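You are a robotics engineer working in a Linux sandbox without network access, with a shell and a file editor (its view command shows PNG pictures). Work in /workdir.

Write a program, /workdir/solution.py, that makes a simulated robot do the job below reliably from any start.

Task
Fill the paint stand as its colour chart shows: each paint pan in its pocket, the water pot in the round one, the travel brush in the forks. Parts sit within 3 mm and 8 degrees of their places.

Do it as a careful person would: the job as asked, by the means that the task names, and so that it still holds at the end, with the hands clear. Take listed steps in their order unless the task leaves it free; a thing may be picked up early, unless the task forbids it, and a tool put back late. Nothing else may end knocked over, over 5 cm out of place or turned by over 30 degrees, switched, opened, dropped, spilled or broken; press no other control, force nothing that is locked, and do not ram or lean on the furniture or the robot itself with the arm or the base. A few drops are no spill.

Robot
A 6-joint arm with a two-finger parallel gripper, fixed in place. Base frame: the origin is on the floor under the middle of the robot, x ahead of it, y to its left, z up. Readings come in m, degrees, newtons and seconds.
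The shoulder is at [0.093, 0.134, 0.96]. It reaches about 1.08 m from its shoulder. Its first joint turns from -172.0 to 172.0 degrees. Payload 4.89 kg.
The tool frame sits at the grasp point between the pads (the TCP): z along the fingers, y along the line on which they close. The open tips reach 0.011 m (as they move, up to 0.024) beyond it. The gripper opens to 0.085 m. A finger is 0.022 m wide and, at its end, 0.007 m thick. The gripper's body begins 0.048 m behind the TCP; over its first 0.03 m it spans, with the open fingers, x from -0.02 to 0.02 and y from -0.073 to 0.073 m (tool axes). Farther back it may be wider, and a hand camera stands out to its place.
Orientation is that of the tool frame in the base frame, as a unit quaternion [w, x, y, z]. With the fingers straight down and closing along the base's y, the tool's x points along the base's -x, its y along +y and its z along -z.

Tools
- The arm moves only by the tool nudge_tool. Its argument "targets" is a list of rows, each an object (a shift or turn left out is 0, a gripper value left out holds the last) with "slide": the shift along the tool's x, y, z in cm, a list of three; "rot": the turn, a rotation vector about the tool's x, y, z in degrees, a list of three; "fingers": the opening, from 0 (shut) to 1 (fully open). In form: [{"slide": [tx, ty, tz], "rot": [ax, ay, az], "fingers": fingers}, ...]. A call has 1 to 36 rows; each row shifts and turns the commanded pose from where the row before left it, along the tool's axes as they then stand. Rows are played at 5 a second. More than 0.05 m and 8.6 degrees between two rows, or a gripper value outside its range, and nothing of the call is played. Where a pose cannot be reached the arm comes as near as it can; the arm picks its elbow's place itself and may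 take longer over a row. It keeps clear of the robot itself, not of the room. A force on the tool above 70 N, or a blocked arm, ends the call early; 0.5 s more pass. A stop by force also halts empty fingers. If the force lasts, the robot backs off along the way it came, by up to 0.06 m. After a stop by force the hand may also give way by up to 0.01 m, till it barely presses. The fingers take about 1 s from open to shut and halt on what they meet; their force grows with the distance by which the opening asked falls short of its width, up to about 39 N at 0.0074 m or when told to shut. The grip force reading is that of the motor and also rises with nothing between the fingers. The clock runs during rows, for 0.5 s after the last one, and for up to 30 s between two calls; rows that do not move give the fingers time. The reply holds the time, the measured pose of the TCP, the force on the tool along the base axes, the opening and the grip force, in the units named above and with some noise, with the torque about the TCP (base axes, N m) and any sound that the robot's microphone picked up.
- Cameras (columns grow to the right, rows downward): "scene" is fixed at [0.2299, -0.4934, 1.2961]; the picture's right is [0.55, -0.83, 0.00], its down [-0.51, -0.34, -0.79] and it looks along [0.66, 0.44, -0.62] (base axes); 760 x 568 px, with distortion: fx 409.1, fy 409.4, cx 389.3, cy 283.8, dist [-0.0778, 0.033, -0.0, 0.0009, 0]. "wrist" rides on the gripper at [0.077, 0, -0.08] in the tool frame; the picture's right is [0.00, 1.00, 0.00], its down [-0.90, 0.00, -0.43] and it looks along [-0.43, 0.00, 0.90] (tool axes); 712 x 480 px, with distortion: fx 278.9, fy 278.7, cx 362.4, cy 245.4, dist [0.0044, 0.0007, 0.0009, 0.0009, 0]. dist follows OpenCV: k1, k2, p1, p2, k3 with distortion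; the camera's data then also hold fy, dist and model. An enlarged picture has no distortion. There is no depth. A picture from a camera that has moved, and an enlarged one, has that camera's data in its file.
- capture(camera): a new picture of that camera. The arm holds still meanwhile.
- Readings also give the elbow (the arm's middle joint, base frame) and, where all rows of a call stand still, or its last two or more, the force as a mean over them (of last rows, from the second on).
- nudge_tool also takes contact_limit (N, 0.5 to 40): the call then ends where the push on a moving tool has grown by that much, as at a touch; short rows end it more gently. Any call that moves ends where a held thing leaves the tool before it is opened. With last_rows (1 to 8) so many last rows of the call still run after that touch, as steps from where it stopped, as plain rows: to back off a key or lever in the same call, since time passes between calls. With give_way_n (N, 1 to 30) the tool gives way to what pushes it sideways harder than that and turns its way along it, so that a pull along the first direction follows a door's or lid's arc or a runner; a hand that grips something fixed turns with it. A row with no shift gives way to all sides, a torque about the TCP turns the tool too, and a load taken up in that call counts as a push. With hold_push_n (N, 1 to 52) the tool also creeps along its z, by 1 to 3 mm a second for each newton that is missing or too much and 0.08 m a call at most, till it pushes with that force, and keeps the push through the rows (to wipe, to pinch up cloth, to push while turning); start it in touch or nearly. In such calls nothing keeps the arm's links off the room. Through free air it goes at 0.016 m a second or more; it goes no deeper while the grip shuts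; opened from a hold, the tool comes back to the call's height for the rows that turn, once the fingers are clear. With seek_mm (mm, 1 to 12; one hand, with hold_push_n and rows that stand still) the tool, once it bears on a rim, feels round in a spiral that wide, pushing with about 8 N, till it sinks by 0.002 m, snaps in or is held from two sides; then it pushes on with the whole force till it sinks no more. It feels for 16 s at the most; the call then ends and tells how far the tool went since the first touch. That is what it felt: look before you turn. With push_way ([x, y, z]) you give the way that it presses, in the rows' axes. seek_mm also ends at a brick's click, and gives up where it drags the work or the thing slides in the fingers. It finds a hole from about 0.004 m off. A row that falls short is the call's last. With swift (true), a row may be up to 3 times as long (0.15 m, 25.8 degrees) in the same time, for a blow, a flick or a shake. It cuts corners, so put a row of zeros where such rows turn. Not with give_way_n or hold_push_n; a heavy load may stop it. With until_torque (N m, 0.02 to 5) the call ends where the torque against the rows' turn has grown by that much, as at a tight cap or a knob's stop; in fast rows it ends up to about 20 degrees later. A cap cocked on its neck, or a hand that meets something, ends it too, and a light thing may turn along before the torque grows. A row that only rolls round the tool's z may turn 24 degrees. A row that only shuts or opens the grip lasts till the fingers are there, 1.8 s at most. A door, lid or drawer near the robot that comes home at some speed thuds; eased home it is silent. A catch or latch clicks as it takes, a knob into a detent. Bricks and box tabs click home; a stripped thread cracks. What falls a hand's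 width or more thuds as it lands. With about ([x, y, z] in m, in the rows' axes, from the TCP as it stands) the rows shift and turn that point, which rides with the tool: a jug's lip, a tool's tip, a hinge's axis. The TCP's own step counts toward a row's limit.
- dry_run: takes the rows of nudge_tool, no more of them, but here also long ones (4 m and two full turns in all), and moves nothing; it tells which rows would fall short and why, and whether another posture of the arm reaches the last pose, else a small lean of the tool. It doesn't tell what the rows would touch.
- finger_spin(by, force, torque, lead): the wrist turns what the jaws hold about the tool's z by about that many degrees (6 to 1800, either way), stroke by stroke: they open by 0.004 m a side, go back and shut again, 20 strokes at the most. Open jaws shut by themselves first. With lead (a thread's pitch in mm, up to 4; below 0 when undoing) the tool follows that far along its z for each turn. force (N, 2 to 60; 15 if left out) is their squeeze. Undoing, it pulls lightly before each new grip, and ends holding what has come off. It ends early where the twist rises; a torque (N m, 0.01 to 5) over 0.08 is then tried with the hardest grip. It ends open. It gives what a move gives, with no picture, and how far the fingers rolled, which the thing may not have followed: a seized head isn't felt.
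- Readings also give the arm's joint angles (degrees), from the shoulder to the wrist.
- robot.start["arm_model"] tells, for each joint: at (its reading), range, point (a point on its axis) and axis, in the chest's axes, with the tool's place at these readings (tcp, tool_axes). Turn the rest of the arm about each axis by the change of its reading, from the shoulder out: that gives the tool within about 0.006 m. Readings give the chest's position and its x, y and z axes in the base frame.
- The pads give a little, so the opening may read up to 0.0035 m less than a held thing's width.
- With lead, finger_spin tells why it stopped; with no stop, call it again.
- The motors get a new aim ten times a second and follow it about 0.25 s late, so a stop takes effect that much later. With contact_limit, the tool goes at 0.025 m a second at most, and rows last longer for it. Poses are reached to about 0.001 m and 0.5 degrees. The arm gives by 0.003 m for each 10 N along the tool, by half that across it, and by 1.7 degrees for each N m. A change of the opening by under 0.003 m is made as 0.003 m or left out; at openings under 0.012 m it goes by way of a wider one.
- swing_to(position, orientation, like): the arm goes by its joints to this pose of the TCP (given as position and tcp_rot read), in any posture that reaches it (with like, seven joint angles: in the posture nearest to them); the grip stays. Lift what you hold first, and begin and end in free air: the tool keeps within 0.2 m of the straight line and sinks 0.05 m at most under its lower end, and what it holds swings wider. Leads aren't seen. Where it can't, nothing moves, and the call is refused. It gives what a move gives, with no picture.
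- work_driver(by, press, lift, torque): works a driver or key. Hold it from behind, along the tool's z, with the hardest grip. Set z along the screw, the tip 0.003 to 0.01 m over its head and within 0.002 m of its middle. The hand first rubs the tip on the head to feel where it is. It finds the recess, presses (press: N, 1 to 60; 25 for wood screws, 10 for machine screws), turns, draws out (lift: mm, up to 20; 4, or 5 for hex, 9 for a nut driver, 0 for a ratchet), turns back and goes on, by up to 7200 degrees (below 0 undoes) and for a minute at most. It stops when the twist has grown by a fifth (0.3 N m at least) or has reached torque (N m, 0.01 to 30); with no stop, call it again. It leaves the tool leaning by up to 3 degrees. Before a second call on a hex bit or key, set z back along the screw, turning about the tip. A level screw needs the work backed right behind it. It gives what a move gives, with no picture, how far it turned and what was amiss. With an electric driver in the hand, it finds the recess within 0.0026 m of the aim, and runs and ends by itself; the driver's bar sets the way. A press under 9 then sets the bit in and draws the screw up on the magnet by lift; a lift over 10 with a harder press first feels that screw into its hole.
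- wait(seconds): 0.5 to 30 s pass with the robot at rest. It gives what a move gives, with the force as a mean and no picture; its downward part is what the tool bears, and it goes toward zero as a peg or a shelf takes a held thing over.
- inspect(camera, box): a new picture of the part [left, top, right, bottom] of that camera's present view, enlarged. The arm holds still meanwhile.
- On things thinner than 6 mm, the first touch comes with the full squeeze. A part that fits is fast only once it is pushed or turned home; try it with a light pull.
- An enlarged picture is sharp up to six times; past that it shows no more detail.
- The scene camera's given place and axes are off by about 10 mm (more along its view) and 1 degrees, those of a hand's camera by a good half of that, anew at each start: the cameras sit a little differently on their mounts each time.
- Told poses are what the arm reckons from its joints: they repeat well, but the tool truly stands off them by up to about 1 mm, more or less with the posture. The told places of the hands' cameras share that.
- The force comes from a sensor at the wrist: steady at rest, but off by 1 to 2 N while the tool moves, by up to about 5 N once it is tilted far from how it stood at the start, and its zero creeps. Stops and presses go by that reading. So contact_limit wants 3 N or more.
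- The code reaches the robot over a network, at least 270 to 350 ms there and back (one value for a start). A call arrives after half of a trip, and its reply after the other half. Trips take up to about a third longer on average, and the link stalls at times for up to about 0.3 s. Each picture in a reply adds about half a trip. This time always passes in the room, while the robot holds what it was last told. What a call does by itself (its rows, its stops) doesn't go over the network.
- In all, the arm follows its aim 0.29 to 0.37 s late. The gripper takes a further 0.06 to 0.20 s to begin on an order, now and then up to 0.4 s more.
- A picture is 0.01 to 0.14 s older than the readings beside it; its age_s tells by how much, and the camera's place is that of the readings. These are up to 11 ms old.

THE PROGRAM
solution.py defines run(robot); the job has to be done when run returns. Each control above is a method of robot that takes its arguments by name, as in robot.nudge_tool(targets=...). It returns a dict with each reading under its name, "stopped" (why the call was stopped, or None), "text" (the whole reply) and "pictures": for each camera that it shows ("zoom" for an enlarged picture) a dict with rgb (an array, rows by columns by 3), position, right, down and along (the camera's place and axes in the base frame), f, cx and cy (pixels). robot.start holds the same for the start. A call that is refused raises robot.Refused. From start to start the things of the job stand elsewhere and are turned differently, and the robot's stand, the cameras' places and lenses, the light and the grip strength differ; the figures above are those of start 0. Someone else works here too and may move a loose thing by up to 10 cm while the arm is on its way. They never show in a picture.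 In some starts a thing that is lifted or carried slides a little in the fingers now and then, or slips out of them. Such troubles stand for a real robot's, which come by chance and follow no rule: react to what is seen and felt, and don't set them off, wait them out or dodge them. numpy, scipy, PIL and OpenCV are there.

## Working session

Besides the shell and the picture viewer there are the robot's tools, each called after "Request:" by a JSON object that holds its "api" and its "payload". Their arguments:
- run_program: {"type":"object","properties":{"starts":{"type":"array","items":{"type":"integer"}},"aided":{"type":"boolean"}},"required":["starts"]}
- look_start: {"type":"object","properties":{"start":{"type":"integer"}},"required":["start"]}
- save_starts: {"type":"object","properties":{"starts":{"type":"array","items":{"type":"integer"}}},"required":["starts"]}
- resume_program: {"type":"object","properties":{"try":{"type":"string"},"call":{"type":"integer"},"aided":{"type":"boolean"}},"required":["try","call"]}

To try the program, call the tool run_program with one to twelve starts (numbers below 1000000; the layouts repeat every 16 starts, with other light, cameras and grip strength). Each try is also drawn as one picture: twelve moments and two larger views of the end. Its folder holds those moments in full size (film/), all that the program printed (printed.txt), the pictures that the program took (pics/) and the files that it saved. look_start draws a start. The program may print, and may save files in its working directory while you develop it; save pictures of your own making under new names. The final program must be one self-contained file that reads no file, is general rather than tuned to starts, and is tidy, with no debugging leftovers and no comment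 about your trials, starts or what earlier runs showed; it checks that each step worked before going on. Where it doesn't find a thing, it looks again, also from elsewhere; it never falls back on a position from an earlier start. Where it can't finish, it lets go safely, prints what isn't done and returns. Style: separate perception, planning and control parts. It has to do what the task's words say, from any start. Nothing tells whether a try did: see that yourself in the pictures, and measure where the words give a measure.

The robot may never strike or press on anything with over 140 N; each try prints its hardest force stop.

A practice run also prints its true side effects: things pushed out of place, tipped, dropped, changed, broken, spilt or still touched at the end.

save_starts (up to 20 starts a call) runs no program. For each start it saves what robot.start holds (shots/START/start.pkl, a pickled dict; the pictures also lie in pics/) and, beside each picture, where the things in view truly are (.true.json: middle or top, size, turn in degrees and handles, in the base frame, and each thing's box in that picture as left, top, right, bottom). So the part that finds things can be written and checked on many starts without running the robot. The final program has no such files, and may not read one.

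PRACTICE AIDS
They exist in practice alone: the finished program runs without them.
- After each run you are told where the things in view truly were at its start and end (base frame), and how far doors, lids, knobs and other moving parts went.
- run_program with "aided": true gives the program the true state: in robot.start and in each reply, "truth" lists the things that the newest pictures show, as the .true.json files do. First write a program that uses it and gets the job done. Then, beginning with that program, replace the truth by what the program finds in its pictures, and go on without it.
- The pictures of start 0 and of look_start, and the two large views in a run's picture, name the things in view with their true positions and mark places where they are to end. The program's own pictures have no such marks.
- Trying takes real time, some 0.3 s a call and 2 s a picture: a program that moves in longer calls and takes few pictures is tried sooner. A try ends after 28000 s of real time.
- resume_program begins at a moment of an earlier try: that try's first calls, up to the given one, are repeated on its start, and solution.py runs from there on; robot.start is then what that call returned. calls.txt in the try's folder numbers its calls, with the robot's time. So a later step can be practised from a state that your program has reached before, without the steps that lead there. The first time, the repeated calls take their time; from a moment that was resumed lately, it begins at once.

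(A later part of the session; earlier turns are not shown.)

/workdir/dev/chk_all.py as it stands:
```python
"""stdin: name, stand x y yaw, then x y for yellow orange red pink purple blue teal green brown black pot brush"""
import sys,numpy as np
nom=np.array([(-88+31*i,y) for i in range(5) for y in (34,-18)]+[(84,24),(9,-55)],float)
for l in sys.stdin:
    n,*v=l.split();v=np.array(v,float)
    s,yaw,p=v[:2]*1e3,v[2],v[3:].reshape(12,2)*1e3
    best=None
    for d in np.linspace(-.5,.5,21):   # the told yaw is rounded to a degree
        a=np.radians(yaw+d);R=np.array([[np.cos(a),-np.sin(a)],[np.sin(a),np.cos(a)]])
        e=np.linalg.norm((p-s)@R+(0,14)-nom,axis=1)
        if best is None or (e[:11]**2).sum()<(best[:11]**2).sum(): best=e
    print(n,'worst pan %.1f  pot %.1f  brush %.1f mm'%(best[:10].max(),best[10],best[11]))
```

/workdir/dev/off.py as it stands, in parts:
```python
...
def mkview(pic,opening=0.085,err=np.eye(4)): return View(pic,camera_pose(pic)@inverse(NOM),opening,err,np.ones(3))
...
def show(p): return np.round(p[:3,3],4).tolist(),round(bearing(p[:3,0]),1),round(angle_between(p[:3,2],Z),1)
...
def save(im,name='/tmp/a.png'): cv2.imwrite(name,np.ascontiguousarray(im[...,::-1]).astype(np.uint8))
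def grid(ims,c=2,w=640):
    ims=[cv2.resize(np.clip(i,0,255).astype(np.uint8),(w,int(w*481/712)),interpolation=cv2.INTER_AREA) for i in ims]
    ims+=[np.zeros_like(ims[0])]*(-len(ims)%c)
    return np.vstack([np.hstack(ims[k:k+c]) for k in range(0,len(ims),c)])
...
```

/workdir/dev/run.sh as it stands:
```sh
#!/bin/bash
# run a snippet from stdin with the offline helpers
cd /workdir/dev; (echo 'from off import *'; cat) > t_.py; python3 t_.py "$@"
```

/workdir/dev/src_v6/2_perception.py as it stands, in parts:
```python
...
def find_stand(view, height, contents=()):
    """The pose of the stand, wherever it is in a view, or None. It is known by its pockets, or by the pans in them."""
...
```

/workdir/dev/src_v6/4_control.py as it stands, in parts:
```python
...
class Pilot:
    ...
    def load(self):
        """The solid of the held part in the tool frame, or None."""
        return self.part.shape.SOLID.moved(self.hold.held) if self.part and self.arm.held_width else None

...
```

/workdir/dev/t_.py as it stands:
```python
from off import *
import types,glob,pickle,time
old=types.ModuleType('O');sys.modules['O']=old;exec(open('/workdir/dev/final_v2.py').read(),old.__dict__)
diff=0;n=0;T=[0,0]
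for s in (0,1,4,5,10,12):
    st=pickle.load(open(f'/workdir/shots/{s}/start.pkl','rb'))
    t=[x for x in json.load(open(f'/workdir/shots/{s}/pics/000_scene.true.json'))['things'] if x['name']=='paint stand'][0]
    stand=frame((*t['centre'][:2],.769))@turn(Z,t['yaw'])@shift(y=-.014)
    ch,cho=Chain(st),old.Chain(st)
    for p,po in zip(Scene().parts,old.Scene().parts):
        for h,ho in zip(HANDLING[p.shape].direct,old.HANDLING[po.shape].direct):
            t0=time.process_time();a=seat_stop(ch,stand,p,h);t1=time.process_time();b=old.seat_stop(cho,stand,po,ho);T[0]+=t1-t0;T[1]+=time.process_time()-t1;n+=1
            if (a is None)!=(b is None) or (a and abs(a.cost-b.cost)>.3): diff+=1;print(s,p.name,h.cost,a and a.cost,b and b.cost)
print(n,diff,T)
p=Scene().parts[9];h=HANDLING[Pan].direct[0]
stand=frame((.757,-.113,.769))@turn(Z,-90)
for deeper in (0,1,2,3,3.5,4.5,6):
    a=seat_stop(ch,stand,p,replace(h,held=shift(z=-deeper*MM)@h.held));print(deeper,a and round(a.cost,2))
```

Request:
{"api": "run_program", "payload": {"starts": [640,641,642,643,644,645,646,647,649,650,651,655]}}

```text
start 640: the program ran to its end; ended at 874 s after 326 calls; force stops 0; side effects: none; picture: runs/030_start640/film.png
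truly, at the start (base frame, m): paint stand middle [0.832, -0.072, 0.813], turned 20.0 degrees; yellow paint pan middle [0.866, 0.24, 0.772], turned -84.0 degrees; orange paint pan middle [0.809, -0.353, 0.772], turned -11.0 degrees; red paint pan middle [0.81, 0.139, 0.772], turned -163.0 degrees; pink paint pan middle [0.757, -0.246, 0.772], turned -101.0 degrees; purple paint pan middle [0.817, 0.194, 0.772], turned 173.0 degrees; blue paint pan middle [0.77, 0.242, 0.772], turned -22.0 degrees; teal paint pan middle [0.817, -0.245, 0.772], turned -76.0 degrees; green paint pan middle [0.823, 0.245, 0.772], turned -4.0 degrees; brown paint pan middle [0.812, -0.301, 0.772], turned -96.0 degrees; black paint pan middle [0.771, 0.19, 0.772], turned -92.0 degrees; water pot middle [0.753, -0.342, 0.782], turned -91.0 degrees; travel brush middle [0.87, -0.301, 0.782], turned -91.0 degrees
truly, at the end (base frame, m): paint stand middle [0.832, -0.072, 0.813], turned 20.0 degrees; yellow paint pan middle [0.743, -0.084, 0.77], turned 21.0 degrees; orange paint pan middle [0.761, -0.133, 0.77], turned 20.0 degrees; red paint pan middle [0.772, -0.073, 0.77], turned -160.0 degrees; pink paint pan middle [0.79, -0.122, 0.77], turned 20.0 degrees; purple paint pan middle [0.801, -0.063, 0.77], turned -160.0 degrees; blue paint pan middle [0.819, -0.111, 0.77], turned 20.0 degrees; teal paint pan middle [0.83, -0.052, 0.77], turned 21.0 degrees; green paint pan middle [0.848, -0.101, 0.77], turned 20.0 degrees; brown paint pan middle [0.859, -0.041, 0.77], turned 20.0 degrees; black paint pan middle [0.877, -0.089, 0.77], turned 21.0 degrees; water pot middle [0.908, -0.034, 0.78], turned -70.0 degrees; travel brush middle [0.865, -0.133, 0.785], turned 20.0 degrees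; pan board middle [0.815, 0.19, 0.758], turned -92.0 degrees; front bumper middle [1.043, -0.023, 0.751], turned -12.0 degrees; wood chip middle [1.028, -0.076, 0.751], turned -102.0 degrees
Setback with pan 4 of the front row: it slipped out of the fingers.
The stand is filled.

start 641: the program ran to its end; ended at 534 s after 229 calls; force stops 0; side effects: none; picture: runs/030_start641/film.png
truly, at the start (base frame, m): paint stand middle [0.771, -0.113, 0.813], turned -90.0 degrees; yellow paint pan middle [0.82, 0.197, 0.772], turned -82.0 degrees; orange paint pan middle [0.768, -0.399, 0.772], turned -10.0 degrees; red paint pan middle [0.727, 0.138, 0.772], turned 174.0 degrees; pink paint pan middle [0.714, -0.293, 0.772], turned -100.0 degrees; purple paint pan middle [0.82, 0.145, 0.772], turned -105.0 degrees; blue paint pan middle [0.765, 0.183, 0.772], turned 105.0 degrees; teal paint pan middle [0.774, -0.291, 0.772], turned -75.0 degrees; green paint pan middle [0.818, 0.091, 0.772], turned -65.0 degrees; brown paint pan middle [0.77, -0.347, 0.772], turned -95.0 degrees; black paint pan middle [0.774, 0.105, 0.772], turned -7.0 degrees; water pot middle [0.712, -0.389, 0.782], turned -90.0 degrees; travel brush middle [0.828, -0.346, 0.782], turned -90.0 degrees; pan board middle [0.77, 0.145, 0.758], turned -90.0 degrees
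truly, at the end (base frame, m): paint stand middle [0.771, -0.112, 0.813], turned -90.0 degrees; yellow paint pan middle [0.791, -0.024, 0.77], turned -91.0 degrees; orange paint pan middle [0.739, -0.024, 0.77], turned 90.0 degrees; red paint pan middle [0.791, -0.056, 0.77], turned 90.0 degrees; pink paint pan middle [0.739, -0.055, 0.77], turned -90.0 degrees; purple paint pan middle [0.79, -0.087, 0.77], turned -90.0 degrees; blue paint pan middle [0.739, -0.087, 0.77], turned 90.0 degrees; teal paint pan middle [0.79, -0.118, 0.77], turned -90.0 degrees; green paint pan middle [0.739, -0.117, 0.77], turned -90.0 degrees; brown paint pan middle [0.79, -0.148, 0.77], turned -90.0 degrees; black paint pan middle [0.738, -0.149, 0.77], turned -90.0 degrees; water pot middle [0.78, -0.196, 0.78], turned -81.0 degrees; travel brush middle [0.702, -0.122, 0.785], turned -90.0 degrees; pan board middle [0.77, 0.145, 0.758], turned -90.0 degrees; brush board middle [0.77, -0.345, 0.768], turned -90.0 degrees; front bumper middle [0.993, -0.073, 0.751], turned -12.0 degrees
The stand is filled.

start 642: the program ran to its end; ended at 674 s after 260 calls; force stops 0; side effects: none; picture: runs/030_start642/film.png
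truly, at the start (base frame, m): paint stand middle [0.849, -0.035, 0.813], turned 13.0 degrees; yellow paint pan middle [0.87, 0.297, 0.772], turned -82.0 degrees; orange paint pan middle [0.846, -0.299, 0.772], turned 13.0 degrees; red paint pan middle [0.82, 0.207, 0.772], turned 164.0 degrees; pink paint pan middle [0.739, -0.228, 0.772], turned -85.0 degrees; purple paint pan middle [0.87, 0.245, 0.772], turned -105.0 degrees; blue paint pan middle [0.774, 0.295, 0.772], turned -20.0 degrees; teal paint pan middle [0.807, -0.219, 0.772], turned -139.0 degrees; green paint pan middle [0.778, 0.218, 0.772], turned 94.0 degrees; brown paint pan middle [0.807, -0.266, 0.772], turned -80.0 degrees; black paint pan middle [0.822, 0.267, 0.772], turned -135.0 degrees; water pot middle [0.762, -0.322, 0.782], turned -75.0 degrees; travel brush middle [0.863, -0.25, 0.782], turned -75.0 degrees; pan board middle [0.82, 0.245, 0.758], turned -90.0 degrees
truly, at the end (base frame, m): paint stand middle [0.849, -0.035, 0.813], turned 13.0 degrees; yellow paint pan middle [0.758, -0.036, 0.77], turned 13.0 degrees; orange paint pan middle [0.77, -0.086, 0.77], turned 13.0 degrees; red paint pan middle [0.789, -0.029, 0.77], turned -167.0 degrees; pink paint pan middle [0.801, -0.079, 0.77], turned 13.0 degrees; purple paint pan middle [0.819, -0.021, 0.77], turned -167.0 degrees; blue paint pan middle [0.83, -0.072, 0.77], turned 13.0 degrees; teal paint pan middle [0.849, -0.015, 0.77], turned -167.0 degrees; green paint pan middle [0.86, -0.065, 0.77], turned -167.0 degrees; brown paint pan middle [0.88, -0.008, 0.77], turned 13.0 degrees; black paint pan middle [0.891, -0.058, 0.77], turned -167.0 degrees; water pot middle [0.928, -0.006, 0.78], turned 0.0 degrees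; travel brush middle [0.873, -0.1, 0.785], turned 13.0 degrees; brush board middle [0.807, -0.264, 0.768], turned -75.0 degrees; wood chip middle [1.028, -0.027, 0.751], turned -102.0 degrees; front bumper middle [1.043, 0.027, 0.751], turned -12.0 degrees
Setback with pan 3 of the front row: it cannot reach its place as it is held.
The stand is filled.

start 643: the program ran to its end; ended at 537 s after 214 calls; force stops 0; side effects: none; picture: runs/030_start643/film.png
truly, at the start (base frame, m): paint stand middle [0.774, 0.007, 0.813], turned -161.0 degrees; yellow paint pan middle [0.82, 0.297, 0.772], turned -82.0 degrees; orange paint pan middle [0.744, -0.302, 0.772], turned -10.0 degrees; red paint pan middle [0.738, 0.189, 0.772], turned -76.0 degrees; pink paint pan middle [0.69, -0.196, 0.772], turned -100.0 degrees; purple paint pan middle [0.82, 0.245, 0.772], turned -105.0 degrees; blue paint pan middle [0.724, 0.295, 0.772], turned -20.0 degrees; teal paint pan middle [0.75, -0.194, 0.772], turned -75.0 degrees; green paint pan middle [0.769, 0.287, 0.772], turned -52.0 degrees; brown paint pan middle [0.737, -0.257, 0.772], turned 177.0 degrees; black paint pan middle [0.771, 0.23, 0.772], turned 110.0 degrees; water pot middle [0.688, -0.292, 0.782], turned -90.0 degrees; travel brush middle [0.804, -0.249, 0.782], turned -90.0 degrees; pan board middle [0.77, 0.245, 0.758], turned -90.0 degrees
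truly, at the end (base frame, m): paint stand middle [0.775, 0.007, 0.813], turned -161.0 degrees; yellow paint pan middle [0.865, 0.017, 0.77], turned -161.0 degrees; orange paint pan middle [0.848, 0.066, 0.77], turned 19.0 degrees; red paint pan middle [0.835, 0.007, 0.77], turned -161.0 degrees; pink paint pan middle [0.819, 0.056, 0.77], turned -161.0 degrees; purple paint pan middle [0.805, -0.003, 0.77], turned -161.0 degrees; blue paint pan middle [0.789, 0.046, 0.77], turned 19.0 degrees; teal paint pan middle [0.776, -0.013, 0.77], turned 19.0 degrees; green paint pan middle [0.76, 0.036, 0.77], turned 19.0 degrees; brown paint pan middle [0.747, -0.023, 0.77], turned -161.0 degrees; black paint pan middle [0.73, 0.026, 0.77], turned 19.0 degrees; water pot middle [0.698, -0.029, 0.78], turned -71.0 degrees; travel brush middle [0.744, 0.07, 0.785], turned -161.0 degrees; brush board middle [0.746, -0.248, 0.768], turned -90.0 degrees; wood chip middle [0.978, -0.027, 0.751], turned -102.0 degrees; front bumper middle [0.993, 0.027, 0.751], turned -12.0 degrees
The stand is filled.

start 644: the program ran to its end; ended at 638 s after 245 calls; force stops 0; side effects: none; picture: runs/030_start644/film.png
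truly, at the start (base frame, m): paint stand middle [0.92, -0.057, 0.813], turned 80.0 degrees; yellow paint pan middle [0.919, 0.231, 0.772], turned -85.0 degrees; orange paint pan middle [0.86, -0.341, 0.772], turned -97.0 degrees; red paint pan middle [0.87, 0.2, 0.772], turned -42.0 degrees; pink paint pan middle [0.808, -0.244, 0.772], turned -109.0 degrees; purple paint pan middle [0.92, 0.195, 0.772], turned -105.0 degrees; blue paint pan middle [0.856, 0.25, 0.772], turned 142.0 degrees; teal paint pan middle [0.868, -0.252, 0.772], turned -84.0 degrees; green paint pan middle [0.895, 0.138, 0.772], turned -73.0 degrees; brown paint pan middle [0.855, -0.307, 0.772], turned -104.0 degrees; black paint pan middle [0.826, 0.193, 0.772], turned -90.0 degrees; water pot middle [0.791, -0.339, 0.782], turned -99.0 degrees; travel brush middle [0.913, -0.315, 0.782], turned -99.0 degrees
truly, at the end (base frame, m): paint stand middle [0.92, -0.061, 0.813], turned 94.0 degrees; yellow paint pan middle [0.907, -0.15, 0.77], turned 94.0 degrees; orange paint pan middle [0.959, -0.147, 0.77], turned -86.0 degrees; red paint pan middle [0.905, -0.12, 0.77], turned -86.0 degrees; pink paint pan middle [0.956, -0.115, 0.77], turned -86.0 degrees; purple paint pan middle [0.903, -0.089, 0.77], turned 95.0 degrees; blue paint pan middle [0.954, -0.085, 0.77], turned 94.0 degrees; teal paint pan middle [0.9, -0.058, 0.77], turned 94.0 degrees; green paint pan middle [0.952, -0.055, 0.77], turned -86.0 degrees; brown paint pan middle [0.898, -0.026, 0.77], turned -86.0 degrees; black paint pan middle [0.949, -0.023, 0.77], turned 94.0 degrees; water pot middle [0.904, 0.022, 0.78], turned -70.0 degrees; travel brush middle [0.988, -0.047, 0.785], turned 94.0 degrees; pan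 board middle [0.87, 0.195, 0.758], turned -90.0 degrees; front bumper middle [1.093, -0.023, 0.751], turned -12.0 degrees; wood chip middle [1.078, -0.076, 0.751], turned -102.0 degrees
The stand is filled.

start 645: the program ran to its end; ended at 541 s after 220 calls; force stops 0; side effects: none; picture: runs/030_start645/film.png
truly, at the start (base frame, m): paint stand middle [0.796, 0.046, 0.815], turned 160.0 degrees; yellow paint pan middle [0.775, 0.245, 0.772], turned 9.0 degrees; orange paint pan middle [0.788, -0.25, 0.772], turned -88.0 degrees; red paint pan middle [0.722, 0.241, 0.772], turned 5.0 degrees; pink paint pan middle [0.714, -0.143, 0.772], turned -100.0 degrees; purple paint pan middle [0.82, 0.295, 0.772], turned -105.0 degrees; blue paint pan middle [0.721, 0.319, 0.772], turned -130.0 degrees; teal paint pan middle [0.774, -0.141, 0.772], turned -75.0 degrees; green paint pan middle [0.818, 0.241, 0.772], turned -65.0 degrees; brown paint pan middle [0.77, -0.197, 0.772], turned -95.0 degrees; black paint pan middle [0.775, 0.315, 0.772], turned 180.0 degrees; water pot middle [0.712, -0.239, 0.782], turned -90.0 degrees; travel brush middle [0.828, -0.196, 0.782], turned -90.0 degrees; brush board middle [0.77, -0.195, 0.768], turned -90.0 degrees
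truly, at the end (base frame, m): paint stand middle [0.799, 0.045, 0.815], turned 160.0 degrees; yellow paint pan middle [0.875, -0.002, 0.771], turned -20.0 degrees; orange paint pan middle [0.894, 0.046, 0.772], turned -20.0 degrees; red paint pan middle [0.847, 0.008, 0.771], turned -20.0 degrees; pink paint pan middle [0.865, 0.056, 0.772], turned -20.0 degrees; purple paint pan middle [0.817, 0.018, 0.771], turned 160.0 degrees; blue paint pan middle [0.836, 0.067, 0.772], turned 160.0 degrees; teal paint pan middle [0.788, 0.029, 0.771], turned 160.0 degrees; green paint pan middle [0.806, 0.078, 0.772], turned -20.0 degrees; brown paint pan middle [0.759, 0.04, 0.771], turned -20.0 degrees; black paint pan middle [0.777, 0.088, 0.772], turned 160.0 degrees; water pot middle [0.717, 0.066, 0.781], turned -70.0 degrees; travel brush middle [0.815, 0.114, 0.788], turned 160.0 degrees; pan board middle [0.77, 0.295, 0.758], turned -90.0 degrees; front bumper middle [0.953, 0.078, 0.752], turned -7.0 degrees; wood chip middle [0.978, 0.023, 0.751], turned -102.0 degrees
The stand is filled.

start 646: the program ran to its end; ended at 558 s after 219 calls; force stops 0; side effects: none; picture: runs/030_start646/film.png
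truly, at the start (base frame, m): paint stand middle [0.738, 0.087, 0.813], turned 1.0 degrees; yellow paint pan middle [0.77, 0.347, 0.772], turned -82.0 degrees; orange paint pan middle [0.718, -0.249, 0.772], turned -10.0 degrees; red paint pan middle [0.672, 0.241, 0.772], turned 5.0 degrees; pink paint pan middle [0.664, -0.143, 0.772], turned -100.0 degrees; purple paint pan middle [0.77, 0.295, 0.772], turned -105.0 degrees; blue paint pan middle [0.721, 0.328, 0.772], turned -172.0 degrees; teal paint pan middle [0.724, -0.141, 0.772], turned -75.0 degrees; green paint pan middle [0.719, 0.255, 0.772], turned -25.0 degrees; brown paint pan middle [0.734, -0.19, 0.772], turned -30.0 degrees; black paint pan middle [0.676, 0.293, 0.772], turned -90.0 degrees; water pot middle [0.662, -0.239, 0.782], turned -90.0 degrees; travel brush middle [0.778, -0.196, 0.782], turned -90.0 degrees; pan board middle [0.72, 0.295, 0.758], turned -90.0 degrees; brush board middle [0.72, -0.195, 0.768], turned -90.0 degrees
truly, at the end (base frame, m): paint stand middle [0.739, 0.086, 0.813], turned 1.0 degrees; yellow paint pan middle [0.65, 0.103, 0.77], turned 1.0 degrees; orange paint pan middle [0.652, 0.052, 0.77], turned 2.0 degrees; red paint pan middle [0.682, 0.104, 0.77], turned -179.0 degrees; pink paint pan middle [0.682, 0.053, 0.77], turned 1.0 degrees; purple paint pan middle [0.713, 0.105, 0.77], turned -179.0 degrees; blue paint pan middle [0.714, 0.053, 0.77], turned -179.0 degrees; teal paint pan middle [0.743, 0.106, 0.77], turned 2.0 degrees; green paint pan middle [0.744, 0.054, 0.77], turned -178.0 degrees; brown paint pan middle [0.775, 0.107, 0.77], turned 2.0 degrees; black paint pan middle [0.775, 0.055, 0.77], turned -179.0 degrees; water pot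 middle [0.823, 0.098, 0.78], turned -69.0 degrees; travel brush middle [0.75, 0.017, 0.785], turned 1.0 degrees; wood chip middle [0.928, 0.024, 0.751], turned -102.0 degrees; front bumper middle [0.943, 0.077, 0.751], turned -12.0 degrees; brush board middle [0.72, -0.195, 0.768], turned -90.0 degrees
The stand is filled.

start 647: the program ran to its end; ended at 590 s after 229 calls; force stops 0; side effects: none; picture: runs/030_start647/film.png
truly, at the start (base frame, m): paint stand middle [0.792, -0.053, 0.813], turned -155.0 degrees; yellow paint pan middle [0.82, 0.247, 0.772], turned -82.0 degrees; orange paint pan middle [0.761, -0.347, 0.772], turned -5.0 degrees; red paint pan middle [0.811, 0.147, 0.772], turned 82.0 degrees; pink paint pan middle [0.698, -0.246, 0.772], turned -95.0 degrees; purple paint pan middle [0.79, 0.196, 0.772], turned 166.0 degrees; blue paint pan middle [0.739, 0.236, 0.772], turned 170.0 degrees; teal paint pan middle [0.758, -0.239, 0.772], turned -70.0 degrees; green paint pan middle [0.764, 0.144, 0.772], turned -124.0 degrees; brown paint pan middle [0.758, -0.295, 0.772], turned -90.0 degrees; black paint pan middle [0.726, 0.193, 0.772], turned -90.0 degrees; water pot middle [0.704, -0.342, 0.782], turned -85.0 degrees; travel brush middle [0.816, -0.289, 0.782], turned -85.0 degrees
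truly, at the end (base frame, m): paint stand middle [0.79, -0.052, 0.813], turned -156.0 degrees; yellow paint pan middle [0.879, -0.033, 0.77], turned -156.0 degrees; orange paint pan middle [0.858, 0.014, 0.77], turned 25.0 degrees; red paint pan middle [0.851, -0.047, 0.77], turned 25.0 degrees; pink paint pan middle [0.829, 0.001, 0.77], turned -156.0 degrees; purple paint pan middle [0.822, -0.06, 0.77], turned -156.0 degrees; blue paint pan middle [0.801, -0.012, 0.77], turned -156.0 degrees; teal paint pan middle [0.794, -0.072, 0.77], turned -155.0 degrees; green paint pan middle [0.773, -0.025, 0.77], turned -156.0 degrees; brown paint pan middle [0.766, -0.085, 0.77], turned -155.0 degrees; black paint pan middle [0.745, -0.038, 0.77], turned -155.0 degrees; water pot middle [0.718, -0.095, 0.78], turned -61.0 degrees; travel brush middle [0.754, 0.007, 0.785], turned -155.0 degrees; pan board middle [0.77, 0.195, 0.758], turned -90.0 degrees; wood chip middle [0.978, -0.076, 0.751], turned -102.0 degrees; front bumper middle [0.993, -0.023, 0.751], turned -12.0 degrees
The stand is filled.

start 649: the program ran to its end; ended at 564 s after 221 calls; force stops 0; side effects: none; picture: runs/030_start649/film.png
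truly, at the start (base frame, m): paint stand middle [0.771, -0.055, 0.813], turned -176.0 degrees; yellow paint pan middle [0.82, 0.247, 0.772], turned -82.0 degrees; orange paint pan middle [0.758, -0.344, 0.772], turned -9.0 degrees; red paint pan middle [0.722, 0.141, 0.772], turned 5.0 degrees; pink paint pan middle [0.702, -0.24, 0.772], turned -99.0 degrees; purple paint pan middle [0.82, 0.195, 0.772], turned -105.0 degrees; blue paint pan middle [0.772, 0.196, 0.772], turned 1.0 degrees; teal paint pan middle [0.762, -0.236, 0.772], turned -74.0 degrees; green paint pan middle [0.818, 0.141, 0.772], turned -65.0 degrees; brown paint pan middle [0.759, -0.292, 0.772], turned -94.0 degrees; black paint pan middle [0.734, 0.23, 0.772], turned 153.0 degrees; water pot middle [0.702, -0.336, 0.782], turned -89.0 degrees; travel brush middle [0.818, -0.29, 0.782], turned -89.0 degrees; pan board middle [0.77, 0.195, 0.758], turned -90.0 degrees
truly, at the end (base frame, m): paint stand middle [0.77, -0.054, 0.813], turned -176.0 degrees; yellow paint pan middle [0.859, -0.068, 0.77], turned -176.0 degrees; orange paint pan middle [0.856, -0.016, 0.77], turned 4.0 degrees; red paint pan middle [0.829, -0.07, 0.77], turned 4.0 degrees; pink paint pan middle [0.825, -0.018, 0.77], turned 4.0 degrees; purple paint pan middle [0.798, -0.072, 0.77], turned -176.0 degrees; blue paint pan middle [0.795, -0.021, 0.77], turned 4.0 degrees; teal paint pan middle [0.767, -0.074, 0.77], turned 4.0 degrees; green paint pan middle [0.763, -0.022, 0.77], turned 4.0 degrees; brown paint pan middle [0.736, -0.076, 0.77], turned 4.0 degrees; black paint pan middle [0.732, -0.025, 0.77], turned -176.0 degrees; water pot middle [0.687, -0.069, 0.78], turned -70.0 degrees; travel brush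 middle [0.755, 0.014, 0.785], turned -176.0 degrees; pan board middle [0.77, 0.195, 0.758], turned -90.0 degrees; front bumper middle [0.993, -0.023, 0.751], turned -12.0 degrees; wood chip middle [0.978, -0.077, 0.751], turned -102.0 degrees
The stand is filled.

start 650: the program ran to its end; ended at 695 s after 249 calls; force stops 0; side effects: none; picture: runs/030_start650/film.png
truly, at the start (base frame, m): paint stand middle [0.959, -0.048, 0.813], turned -178.0 degrees; yellow paint pan middle [0.927, 0.246, 0.772], turned -87.0 degrees; orange paint pan middle [0.895, -0.354, 0.772], turned -8.0 degrees; red paint pan middle [0.872, 0.141, 0.772], turned 5.0 degrees; pink paint pan middle [0.838, -0.25, 0.772], turned -98.0 degrees; purple paint pan middle [0.944, 0.2, 0.772], turned -65.0 degrees; blue paint pan middle [0.874, 0.245, 0.772], turned -20.0 degrees; teal paint pan middle [0.898, -0.246, 0.772], turned -73.0 degrees; green paint pan middle [0.968, 0.141, 0.772], turned -65.0 degrees; brown paint pan middle [0.896, -0.302, 0.772], turned -93.0 degrees; black paint pan middle [0.914, 0.163, 0.772], turned -89.0 degrees; water pot middle [0.839, -0.346, 0.782], turned -88.0 degrees; travel brush middle [0.954, -0.299, 0.782], turned -88.0 degrees
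truly, at the end (base frame, m): paint stand middle [0.956, -0.05, 0.813], turned -179.0 degrees; yellow paint pan middle [1.045, -0.067, 0.77], turned -179.0 degrees; orange paint pan middle [1.043, -0.015, 0.77], turned 1.0 degrees; red paint pan middle [1.014, -0.068, 0.77], turned 1.0 degrees; pink paint pan middle [1.012, -0.016, 0.77], turned 1.0 degrees; purple paint pan middle [0.983, -0.069, 0.77], turned -179.0 degrees; blue paint pan middle [0.981, -0.017, 0.77], turned 1.0 degrees; teal paint pan middle [0.952, -0.07, 0.77], turned 1.0 degrees; green paint pan middle [0.95, -0.017, 0.77], turned 1.0 degrees; brown paint pan middle [0.921, -0.071, 0.77], turned 1.0 degrees; black paint pan middle [0.919, -0.018, 0.77], turned -179.0 degrees; water pot middle [0.873, -0.061, 0.78], turned -72.0 degrees; travel brush middle [0.946, 0.02, 0.785], turned -179.0 degrees; pan board middle [0.92, 0.195, 0.758], turned -90.0 degrees; front bumper middle [1.143, -0.023, 0.751], turned -12.0 degrees; rear bumper middle [1.167, 0.01, 0.751], turned -49.0 degrees
The stand is filled.

start 651: the program ran to its end; ended at 544 s after 216 calls; force stops 0; side effects: none; picture: runs/030_start651/film.png
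truly, at the start (base frame, m): paint stand middle [0.906, 0.063, 0.813], turned 11.0 degrees; yellow paint pan middle [0.92, 0.347, 0.772], turned -82.0 degrees; orange paint pan middle [0.856, -0.244, 0.772], turned -4.0 degrees; red paint pan middle [0.877, 0.3, 0.772], turned 6.0 degrees; pink paint pan middle [0.792, -0.144, 0.772], turned -94.0 degrees; purple paint pan middle [0.92, 0.295, 0.772], turned -105.0 degrees; blue paint pan middle [0.838, 0.345, 0.772], turned 56.0 degrees; teal paint pan middle [0.851, -0.136, 0.772], turned -69.0 degrees; green paint pan middle [0.894, 0.243, 0.772], turned -103.0 degrees; brown paint pan middle [0.836, -0.192, 0.772], turned 1.0 degrees; black paint pan middle [0.826, 0.293, 0.772], turned -90.0 degrees; water pot middle [0.8, -0.24, 0.782], turned -84.0 degrees; travel brush middle [0.911, -0.185, 0.782], turned -84.0 degrees
truly, at the end (base frame, m): paint stand middle [0.863, 0.02, 0.813], turned 14.0 degrees; yellow paint pan middle [0.772, 0.018, 0.77], turned 14.0 degrees; orange paint pan middle [0.786, -0.032, 0.77], turned 14.0 degrees; red paint pan middle [0.803, 0.025, 0.77], turned -166.0 degrees; pink paint pan middle [0.815, -0.025, 0.77], turned 14.0 degrees; purple paint pan middle [0.833, 0.033, 0.77], turned 15.0 degrees; blue paint pan middle [0.845, -0.017, 0.77], turned 14.0 degrees; teal paint pan middle [0.862, 0.041, 0.77], turned 14.0 degrees; green paint pan middle [0.876, -0.01, 0.77], turned -166.0 degrees; brown paint pan middle [0.893, 0.048, 0.77], turned 14.0 degrees; black paint pan middle [0.906, -0.002, 0.77], turned -166.0 degrees; water pot middle [0.942, 0.05, 0.78], turned -70.0 degrees; travel brush middle [0.889, -0.045, 0.785], turned 14.0 degrees; brush board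 middle [0.854, -0.19, 0.768], turned -84.0 degrees; front bumper middle [1.093, 0.077, 0.751], turned -12.0 degrees; axle bar middle [1.133, 0.03, 0.751], turned -80.0 degrees
The stand is filled.

start 655: the program ran to its end; ended at 518 s after 216 calls; force stops 0; side effects: none; picture: runs/030_start655/film.png
truly, at the start (base frame, m): paint stand middle [0.862, -0.051, 0.813], turned -78.0 degrees; yellow paint pan middle [0.871, 0.243, 0.772], turned -175.0 degrees; orange paint pan middle [0.829, -0.346, 0.772], turned -11.0 degrees; red paint pan middle [0.822, 0.141, 0.772], turned 5.0 degrees; pink paint pan middle [0.776, -0.24, 0.772], turned -101.0 degrees; purple paint pan middle [0.92, 0.195, 0.772], turned -105.0 degrees; blue paint pan middle [0.824, 0.245, 0.772], turned -20.0 degrees; teal paint pan middle [0.836, -0.239, 0.772], turned -76.0 degrees; green paint pan middle [0.918, 0.141, 0.772], turned -65.0 degrees; brown paint pan middle [0.832, -0.294, 0.772], turned -96.0 degrees; black paint pan middle [0.826, 0.193, 0.772], turned -90.0 degrees; water pot middle [0.773, -0.336, 0.782], turned -91.0 degrees; travel brush middle [0.89, -0.294, 0.782], turned -91.0 degrees
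truly, at the end (base frame, m): paint stand middle [0.862, -0.051, 0.813], turned -79.0 degrees; yellow paint pan middle [0.863, 0.039, 0.77], turned 101.0 degrees; orange paint pan middle [0.813, 0.028, 0.77], turned -78.0 degrees; red paint pan middle [0.87, 0.009, 0.77], turned -79.0 degrees; pink paint pan middle [0.819, -0.001, 0.77], turned -79.0 degrees; purple paint pan middle [0.876, -0.022, 0.77], turned -79.0 degrees; blue paint pan middle [0.826, -0.032, 0.77], turned -78.0 degrees; teal paint pan middle [0.882, -0.052, 0.77], turned -79.0 degrees; green paint pan middle [0.831, -0.062, 0.77], turned -79.0 degrees; brown paint pan middle [0.889, -0.083, 0.77], turned -79.0 degrees; black paint pan middle [0.837, -0.093, 0.77], turned -79.0 degrees; water pot middle [0.888, -0.132, 0.78], turned -73.0 degrees; travel brush middle [0.796, -0.074, 0.785], turned -79.0 degrees; pan board middle [0.87, 0.195, 0.758], turned -90.0 degrees; front bumper middle [1.093, -0.023, 0.751], turned -12.0 degrees; rear bumper middle [1.117, 0.01, 0.751], turned -49.0 degrees
The stand is filled.
```

```bash
cd /workdir
python3 dev/chk_all.py <<'E'
640 .832 -.072 20 .743 -.084 .761 -.133 .772 -.073 .79 -.122 .801 -.063 .819 -.111 .83 -.052 .848 -.101 .859 -.041 .877 -.089 .908 -.034 .865 -.133
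641 .771 -.112 -90 .791 -.024 .739 -.024 .791 -.056 .739 -.055 .79 -.087 .739 -.087 .79 -.118 .739 -.117 .79 -.148 .738 -.149 .78 -.196 .702 -.122
642 .849 -.035 13 .758 -.036 .77 -.086 .789 -.029 .801 -.079 .819 -.021 .83 -.072 .849 -.015 .86 -.065 .88 -.008 .891 -.058 .928 -.006 .873 -.1
643 .775 .007 -161 .865 .017 .848 .066 .835 .007 .819 .056 .805 -.003 .789 .046 .776 -.013 .76 .036 .747 -.023 .73 .026 .698 -.029 .744 .07
644 .92 -.061 94 .907 -.15 .959 -.147 .905 -.12 .956 -.115 .903 -.089 .954 -.085 .9 -.058 .952 -.055 .898 -.026 .949 -.023 .904 .022 .988 -.047
645 .799 .045 160 .875 -.002 .894 .046 .847 .008 .865 .056 .817 .018 .836 .067 .788 .029 .806 .078 .759 .04 .777 .088 .717 .066 .815 .114
646 .739 .086 1 .65 .103 .652 .052 .682 .104 .682 .053 .713 .105 .714 .053 .743 .106 .744 .054 .775 .107 .775 .055 .823 .098 .75 .017
647 .79 -.052 -156 .879 -.033 .858 .014 .851 -.047 .829 .001 .822 -.06 .801 -.012 .794 -.072 .773 -.025 .766 -.085 .745 -.038 .718 -.095 .754 .007
649 .77 -.054 -176 .859 -.068 .856 -.016 .829 -.07 .825 -.018 .798 -.072 .795 -.021 .767 -.074 .763 -.022 .736 -.076 .732 -.025 .687 -.069 .755 .014
650 .956 -.05 -179 1.045 -.067 1.043 -.015 1.014 -.068 1.012 -.016 .983 -.069 .981 -.017 .952 -.07 .95 -.017 .921 -.071 .919 -.018 .873 -.061 .946 .02
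651 .863 .02 14 .772 .018 .786 -.032 .803 .025 .815 -.025 .833 .033 .845 -.017 .862 .041 .876 -.01 .893 .048 .906 -.002 .942 .05 .889 -.045
655 .862 -.051 -79 .863 .039 .813 .028 .87 .009 .819 -.001 .876 -.022 .826 -.032 .882 -.052 .831 -.062 .889 -.083 .837 -.093 .888 -.132 .796 -.074
E
for s in 030_start651 030_start642; do awk '{printf "%s", ($4=="inspect"?"I":".")}' runs/$s/calls.txt; echo; done
dev/run.sh <<'E'
d='/workdir/runs/030_start651/pics/'
P=sorted(glob.glob(d+'*_zoom.png'))
ims=[]
for k in range(16):
    j=json.load(open(P[k][:-4]+'.json'));j['rgb']=cv2.imread(P[k])[...,::-1];v=mkview(j)
    s=find_stand(v,.769);print(k,'tool',show(v.tool)[0],'stand',None if s is None else show(s)[:2])
    im=np.ascontiguousarray(j['rgb']);cv2.putText(im,str(k),(8,40),0,1.3,(255,255,0),3);ims.append(im)
save(grid(ims,4,400))
E
```

```text
640 worst pan 0.8  pot 1.0  brush 0.7 mm
641 worst pan 1.4  pot 0.7  brush 1.2 mm
642 worst pan 1.1  pot 0.6  brush 0.4 mm
643 worst pan 1.2  pot 0.9  brush 0.6 mm
644 worst pan 1.5  pot 0.3  brush 0.2 mm
645 worst pan 1.8  pot 1.9  brush 1.5 mm
646 worst pan 0.9  pot 0.3  brush 0.4 mm
647 worst pan 1.2  pot 0.8  brush 0.6 mm
649 worst pan 1.3  pot 0.6  brush 1.5 mm
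650 worst pan 1.2  pot 1.4  brush 1.5 mm
651 worst pan 1.0  pot 0.2  brush 0.5 mm
655 worst pan 1.1  pot 0.9  brush 0.5 mm
.I.I.I.I.I.I.I.I.I..I....II.II....I...I.....I.II....I..I....I.II....I..I....I.II....I..I....I.II....I..I....I.II....I..I....I.II....I..I....I.II....I..I....I.II....I..I....I.II....I..I....I.II....I..I....I.II....I..I
.I.I.I.I.I.I.I.I.I..I....I.II....I..I....I.II....I..I....I.II....I..I....I.II....I..I....I.II....I..I....I.II.......I....I.II....I..I....I.II....I..I....I.II.II....I..I....I.II....I..I..........I....I.III....I..I...I.I.I.I..I.....I.II......I..I....I.II....I..I
0 tool [0.7398, -0.0393, 1.1099] stand ([0.9111, 0.0508, 0.771], np.float64(10.8))
1 tool [0.9119, 0.0111, 0.9726] stand ([0.9081, 0.0532, 0.7692], np.float64(10.8))
2 tool [0.8962, 0.1777, 0.947] stand ([0.9072, 0.0524, 0.768], np.float64(10.6))
3 tool [0.8687, 0.1512, 0.9582] stand ([0.9098, 0.053, 0.7685], np.float64(10.8))
4 tool [0.9179, -0.0472, 0.9473] stand ([0.91, 0.0476, 0.7681], np.float64(10.6))
5 tool [0.8417, 0.0379, 0.9676] stand ([0.9105, 0.0487, 0.7702], np.float64(10.7))
6 tool [0.8918, -0.0442, 0.9481] stand ([0.9078, 0.0475, 0.768], np.float64(10.7))
7 tool [0.8992, 0.3018, 0.9442] stand None
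8 tool [0.8918, -0.2032, 0.9435] stand None
9 tool [0.9165, 0.3485, 0.8327] stand None
10 tool [0.8254, 0.0213, 0.8372] stand ([0.8128, 0.0126, 0.7689], np.float64(-165.6))
11 tool [0.8254, 0.0213, 0.8372] stand ([0.8673, 0.0099, 0.7688], np.float64(14.4))
12 tool [0.7731, 0.018, 0.8119] stand None
13 tool [0.7731, 0.018, 0.8119] stand ([0.867, 0.01, 0.7686], np.float64(14.4))
14 tool [0.7746, 0.0168, 0.8289] stand ([0.8668, 0.0099, 0.7684], np.float64(14.4))
15 tool [0.8764, 0.3124, 0.833] stand None
```

View /tmp/a.png

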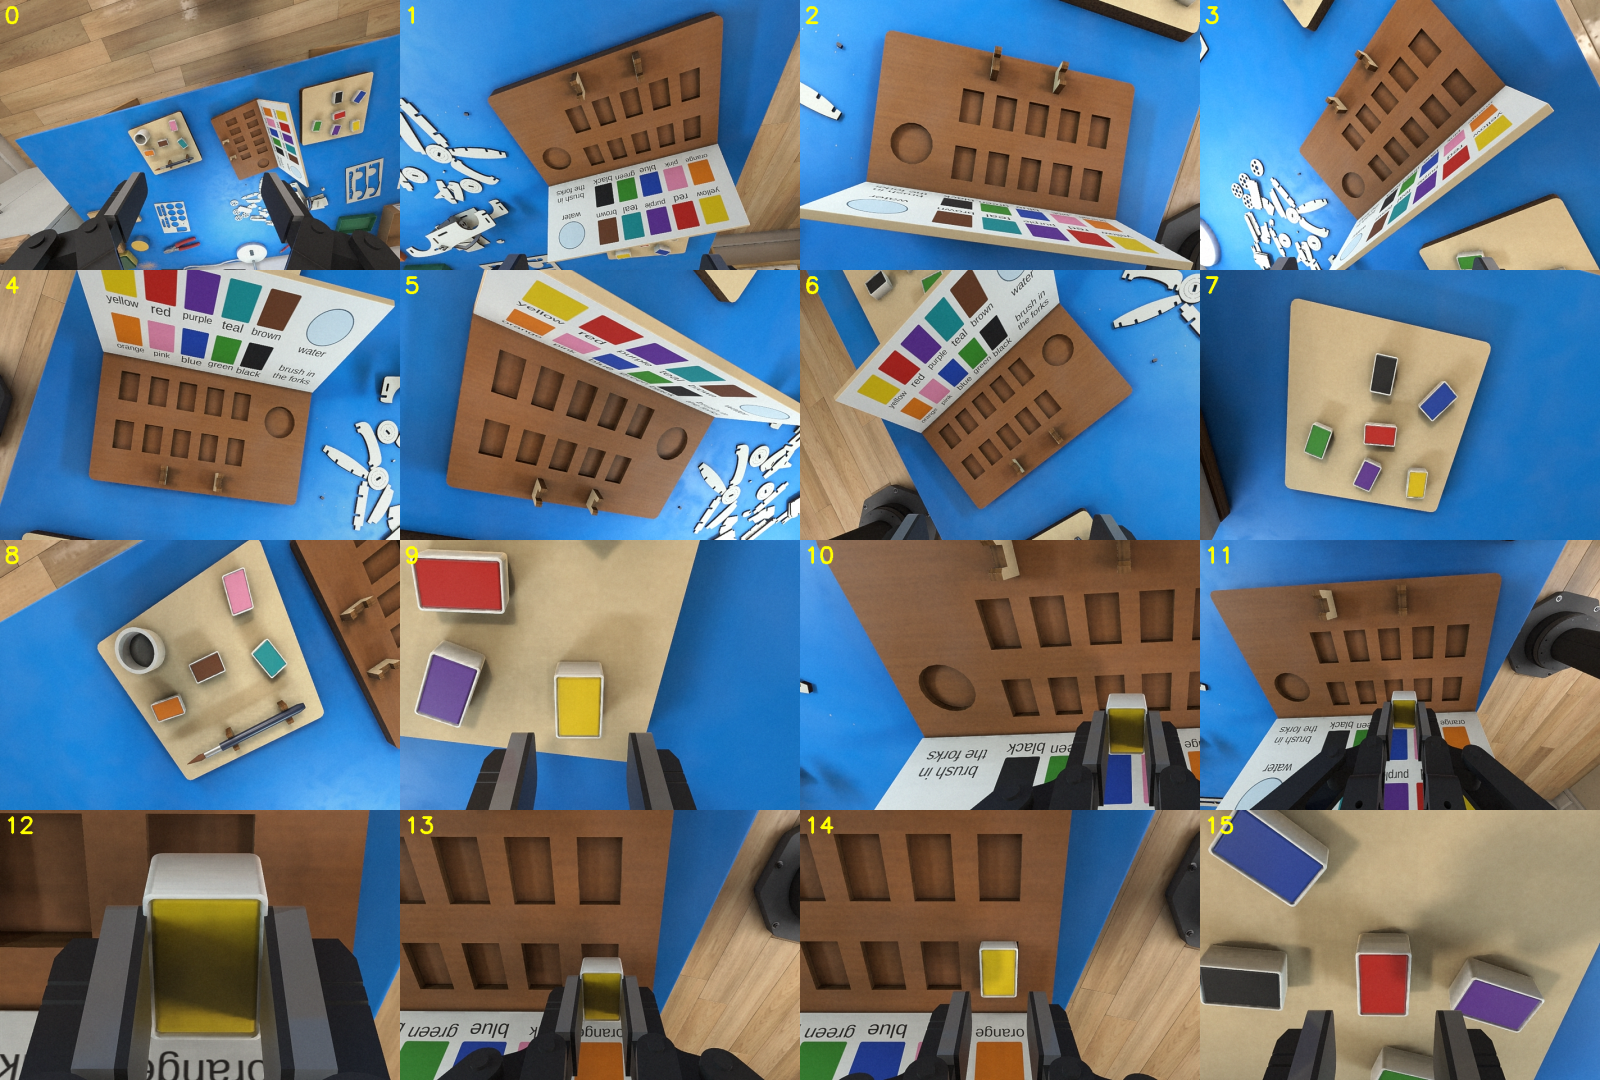

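```bash
cd /workdir; md5sum solution.py dev/final_v3.py; wc -l solution.py; cat dev/chk_all.py; grep -n "open(\|np.load\|np.save\|imwrite\|pickle\|truth" solution.py
```

```text
2357461860e80be32e6e30fc3dca37fc  solution.py
2357461860e80be32e6e30fc3dca37fc  dev/final_v3.py
2220 solution.py
"""stdin: name, stand x y yaw, then x y for yellow orange red pink purple blue teal green brown black pot brush"""
import sys,numpy as np
nom=np.array([(-88+31*i,y) for i in range(5) for y in (34,-18)]+[(84,24),(9,-55)],float)
for l in sys.stdin:
    n,*v=l.split();v=np.array(v,float)
    s,yaw,p=v[:2]*1e3,v[2],v[3:].reshape(12,2)*1e3
    best=None
    for d in np.linspace(-.5,.5,21):   # the told yaw is rounded to a degree
        a=np.radians(yaw+d);R=np.array([[np.cos(a),-np.sin(a)],[np.sin(a),np.cos(a)]])
        e=np.linalg.norm((p-s)@R+(0,14)-nom,axis=1)
        if best is None or (e[:11]**2).sum()<(best[:11]**2).sum(): best=e
    print(n,'worst pan %.1f  pot %.1f  brush %.1f mm'%(best[:10].max(),best[10],best[11]))
```

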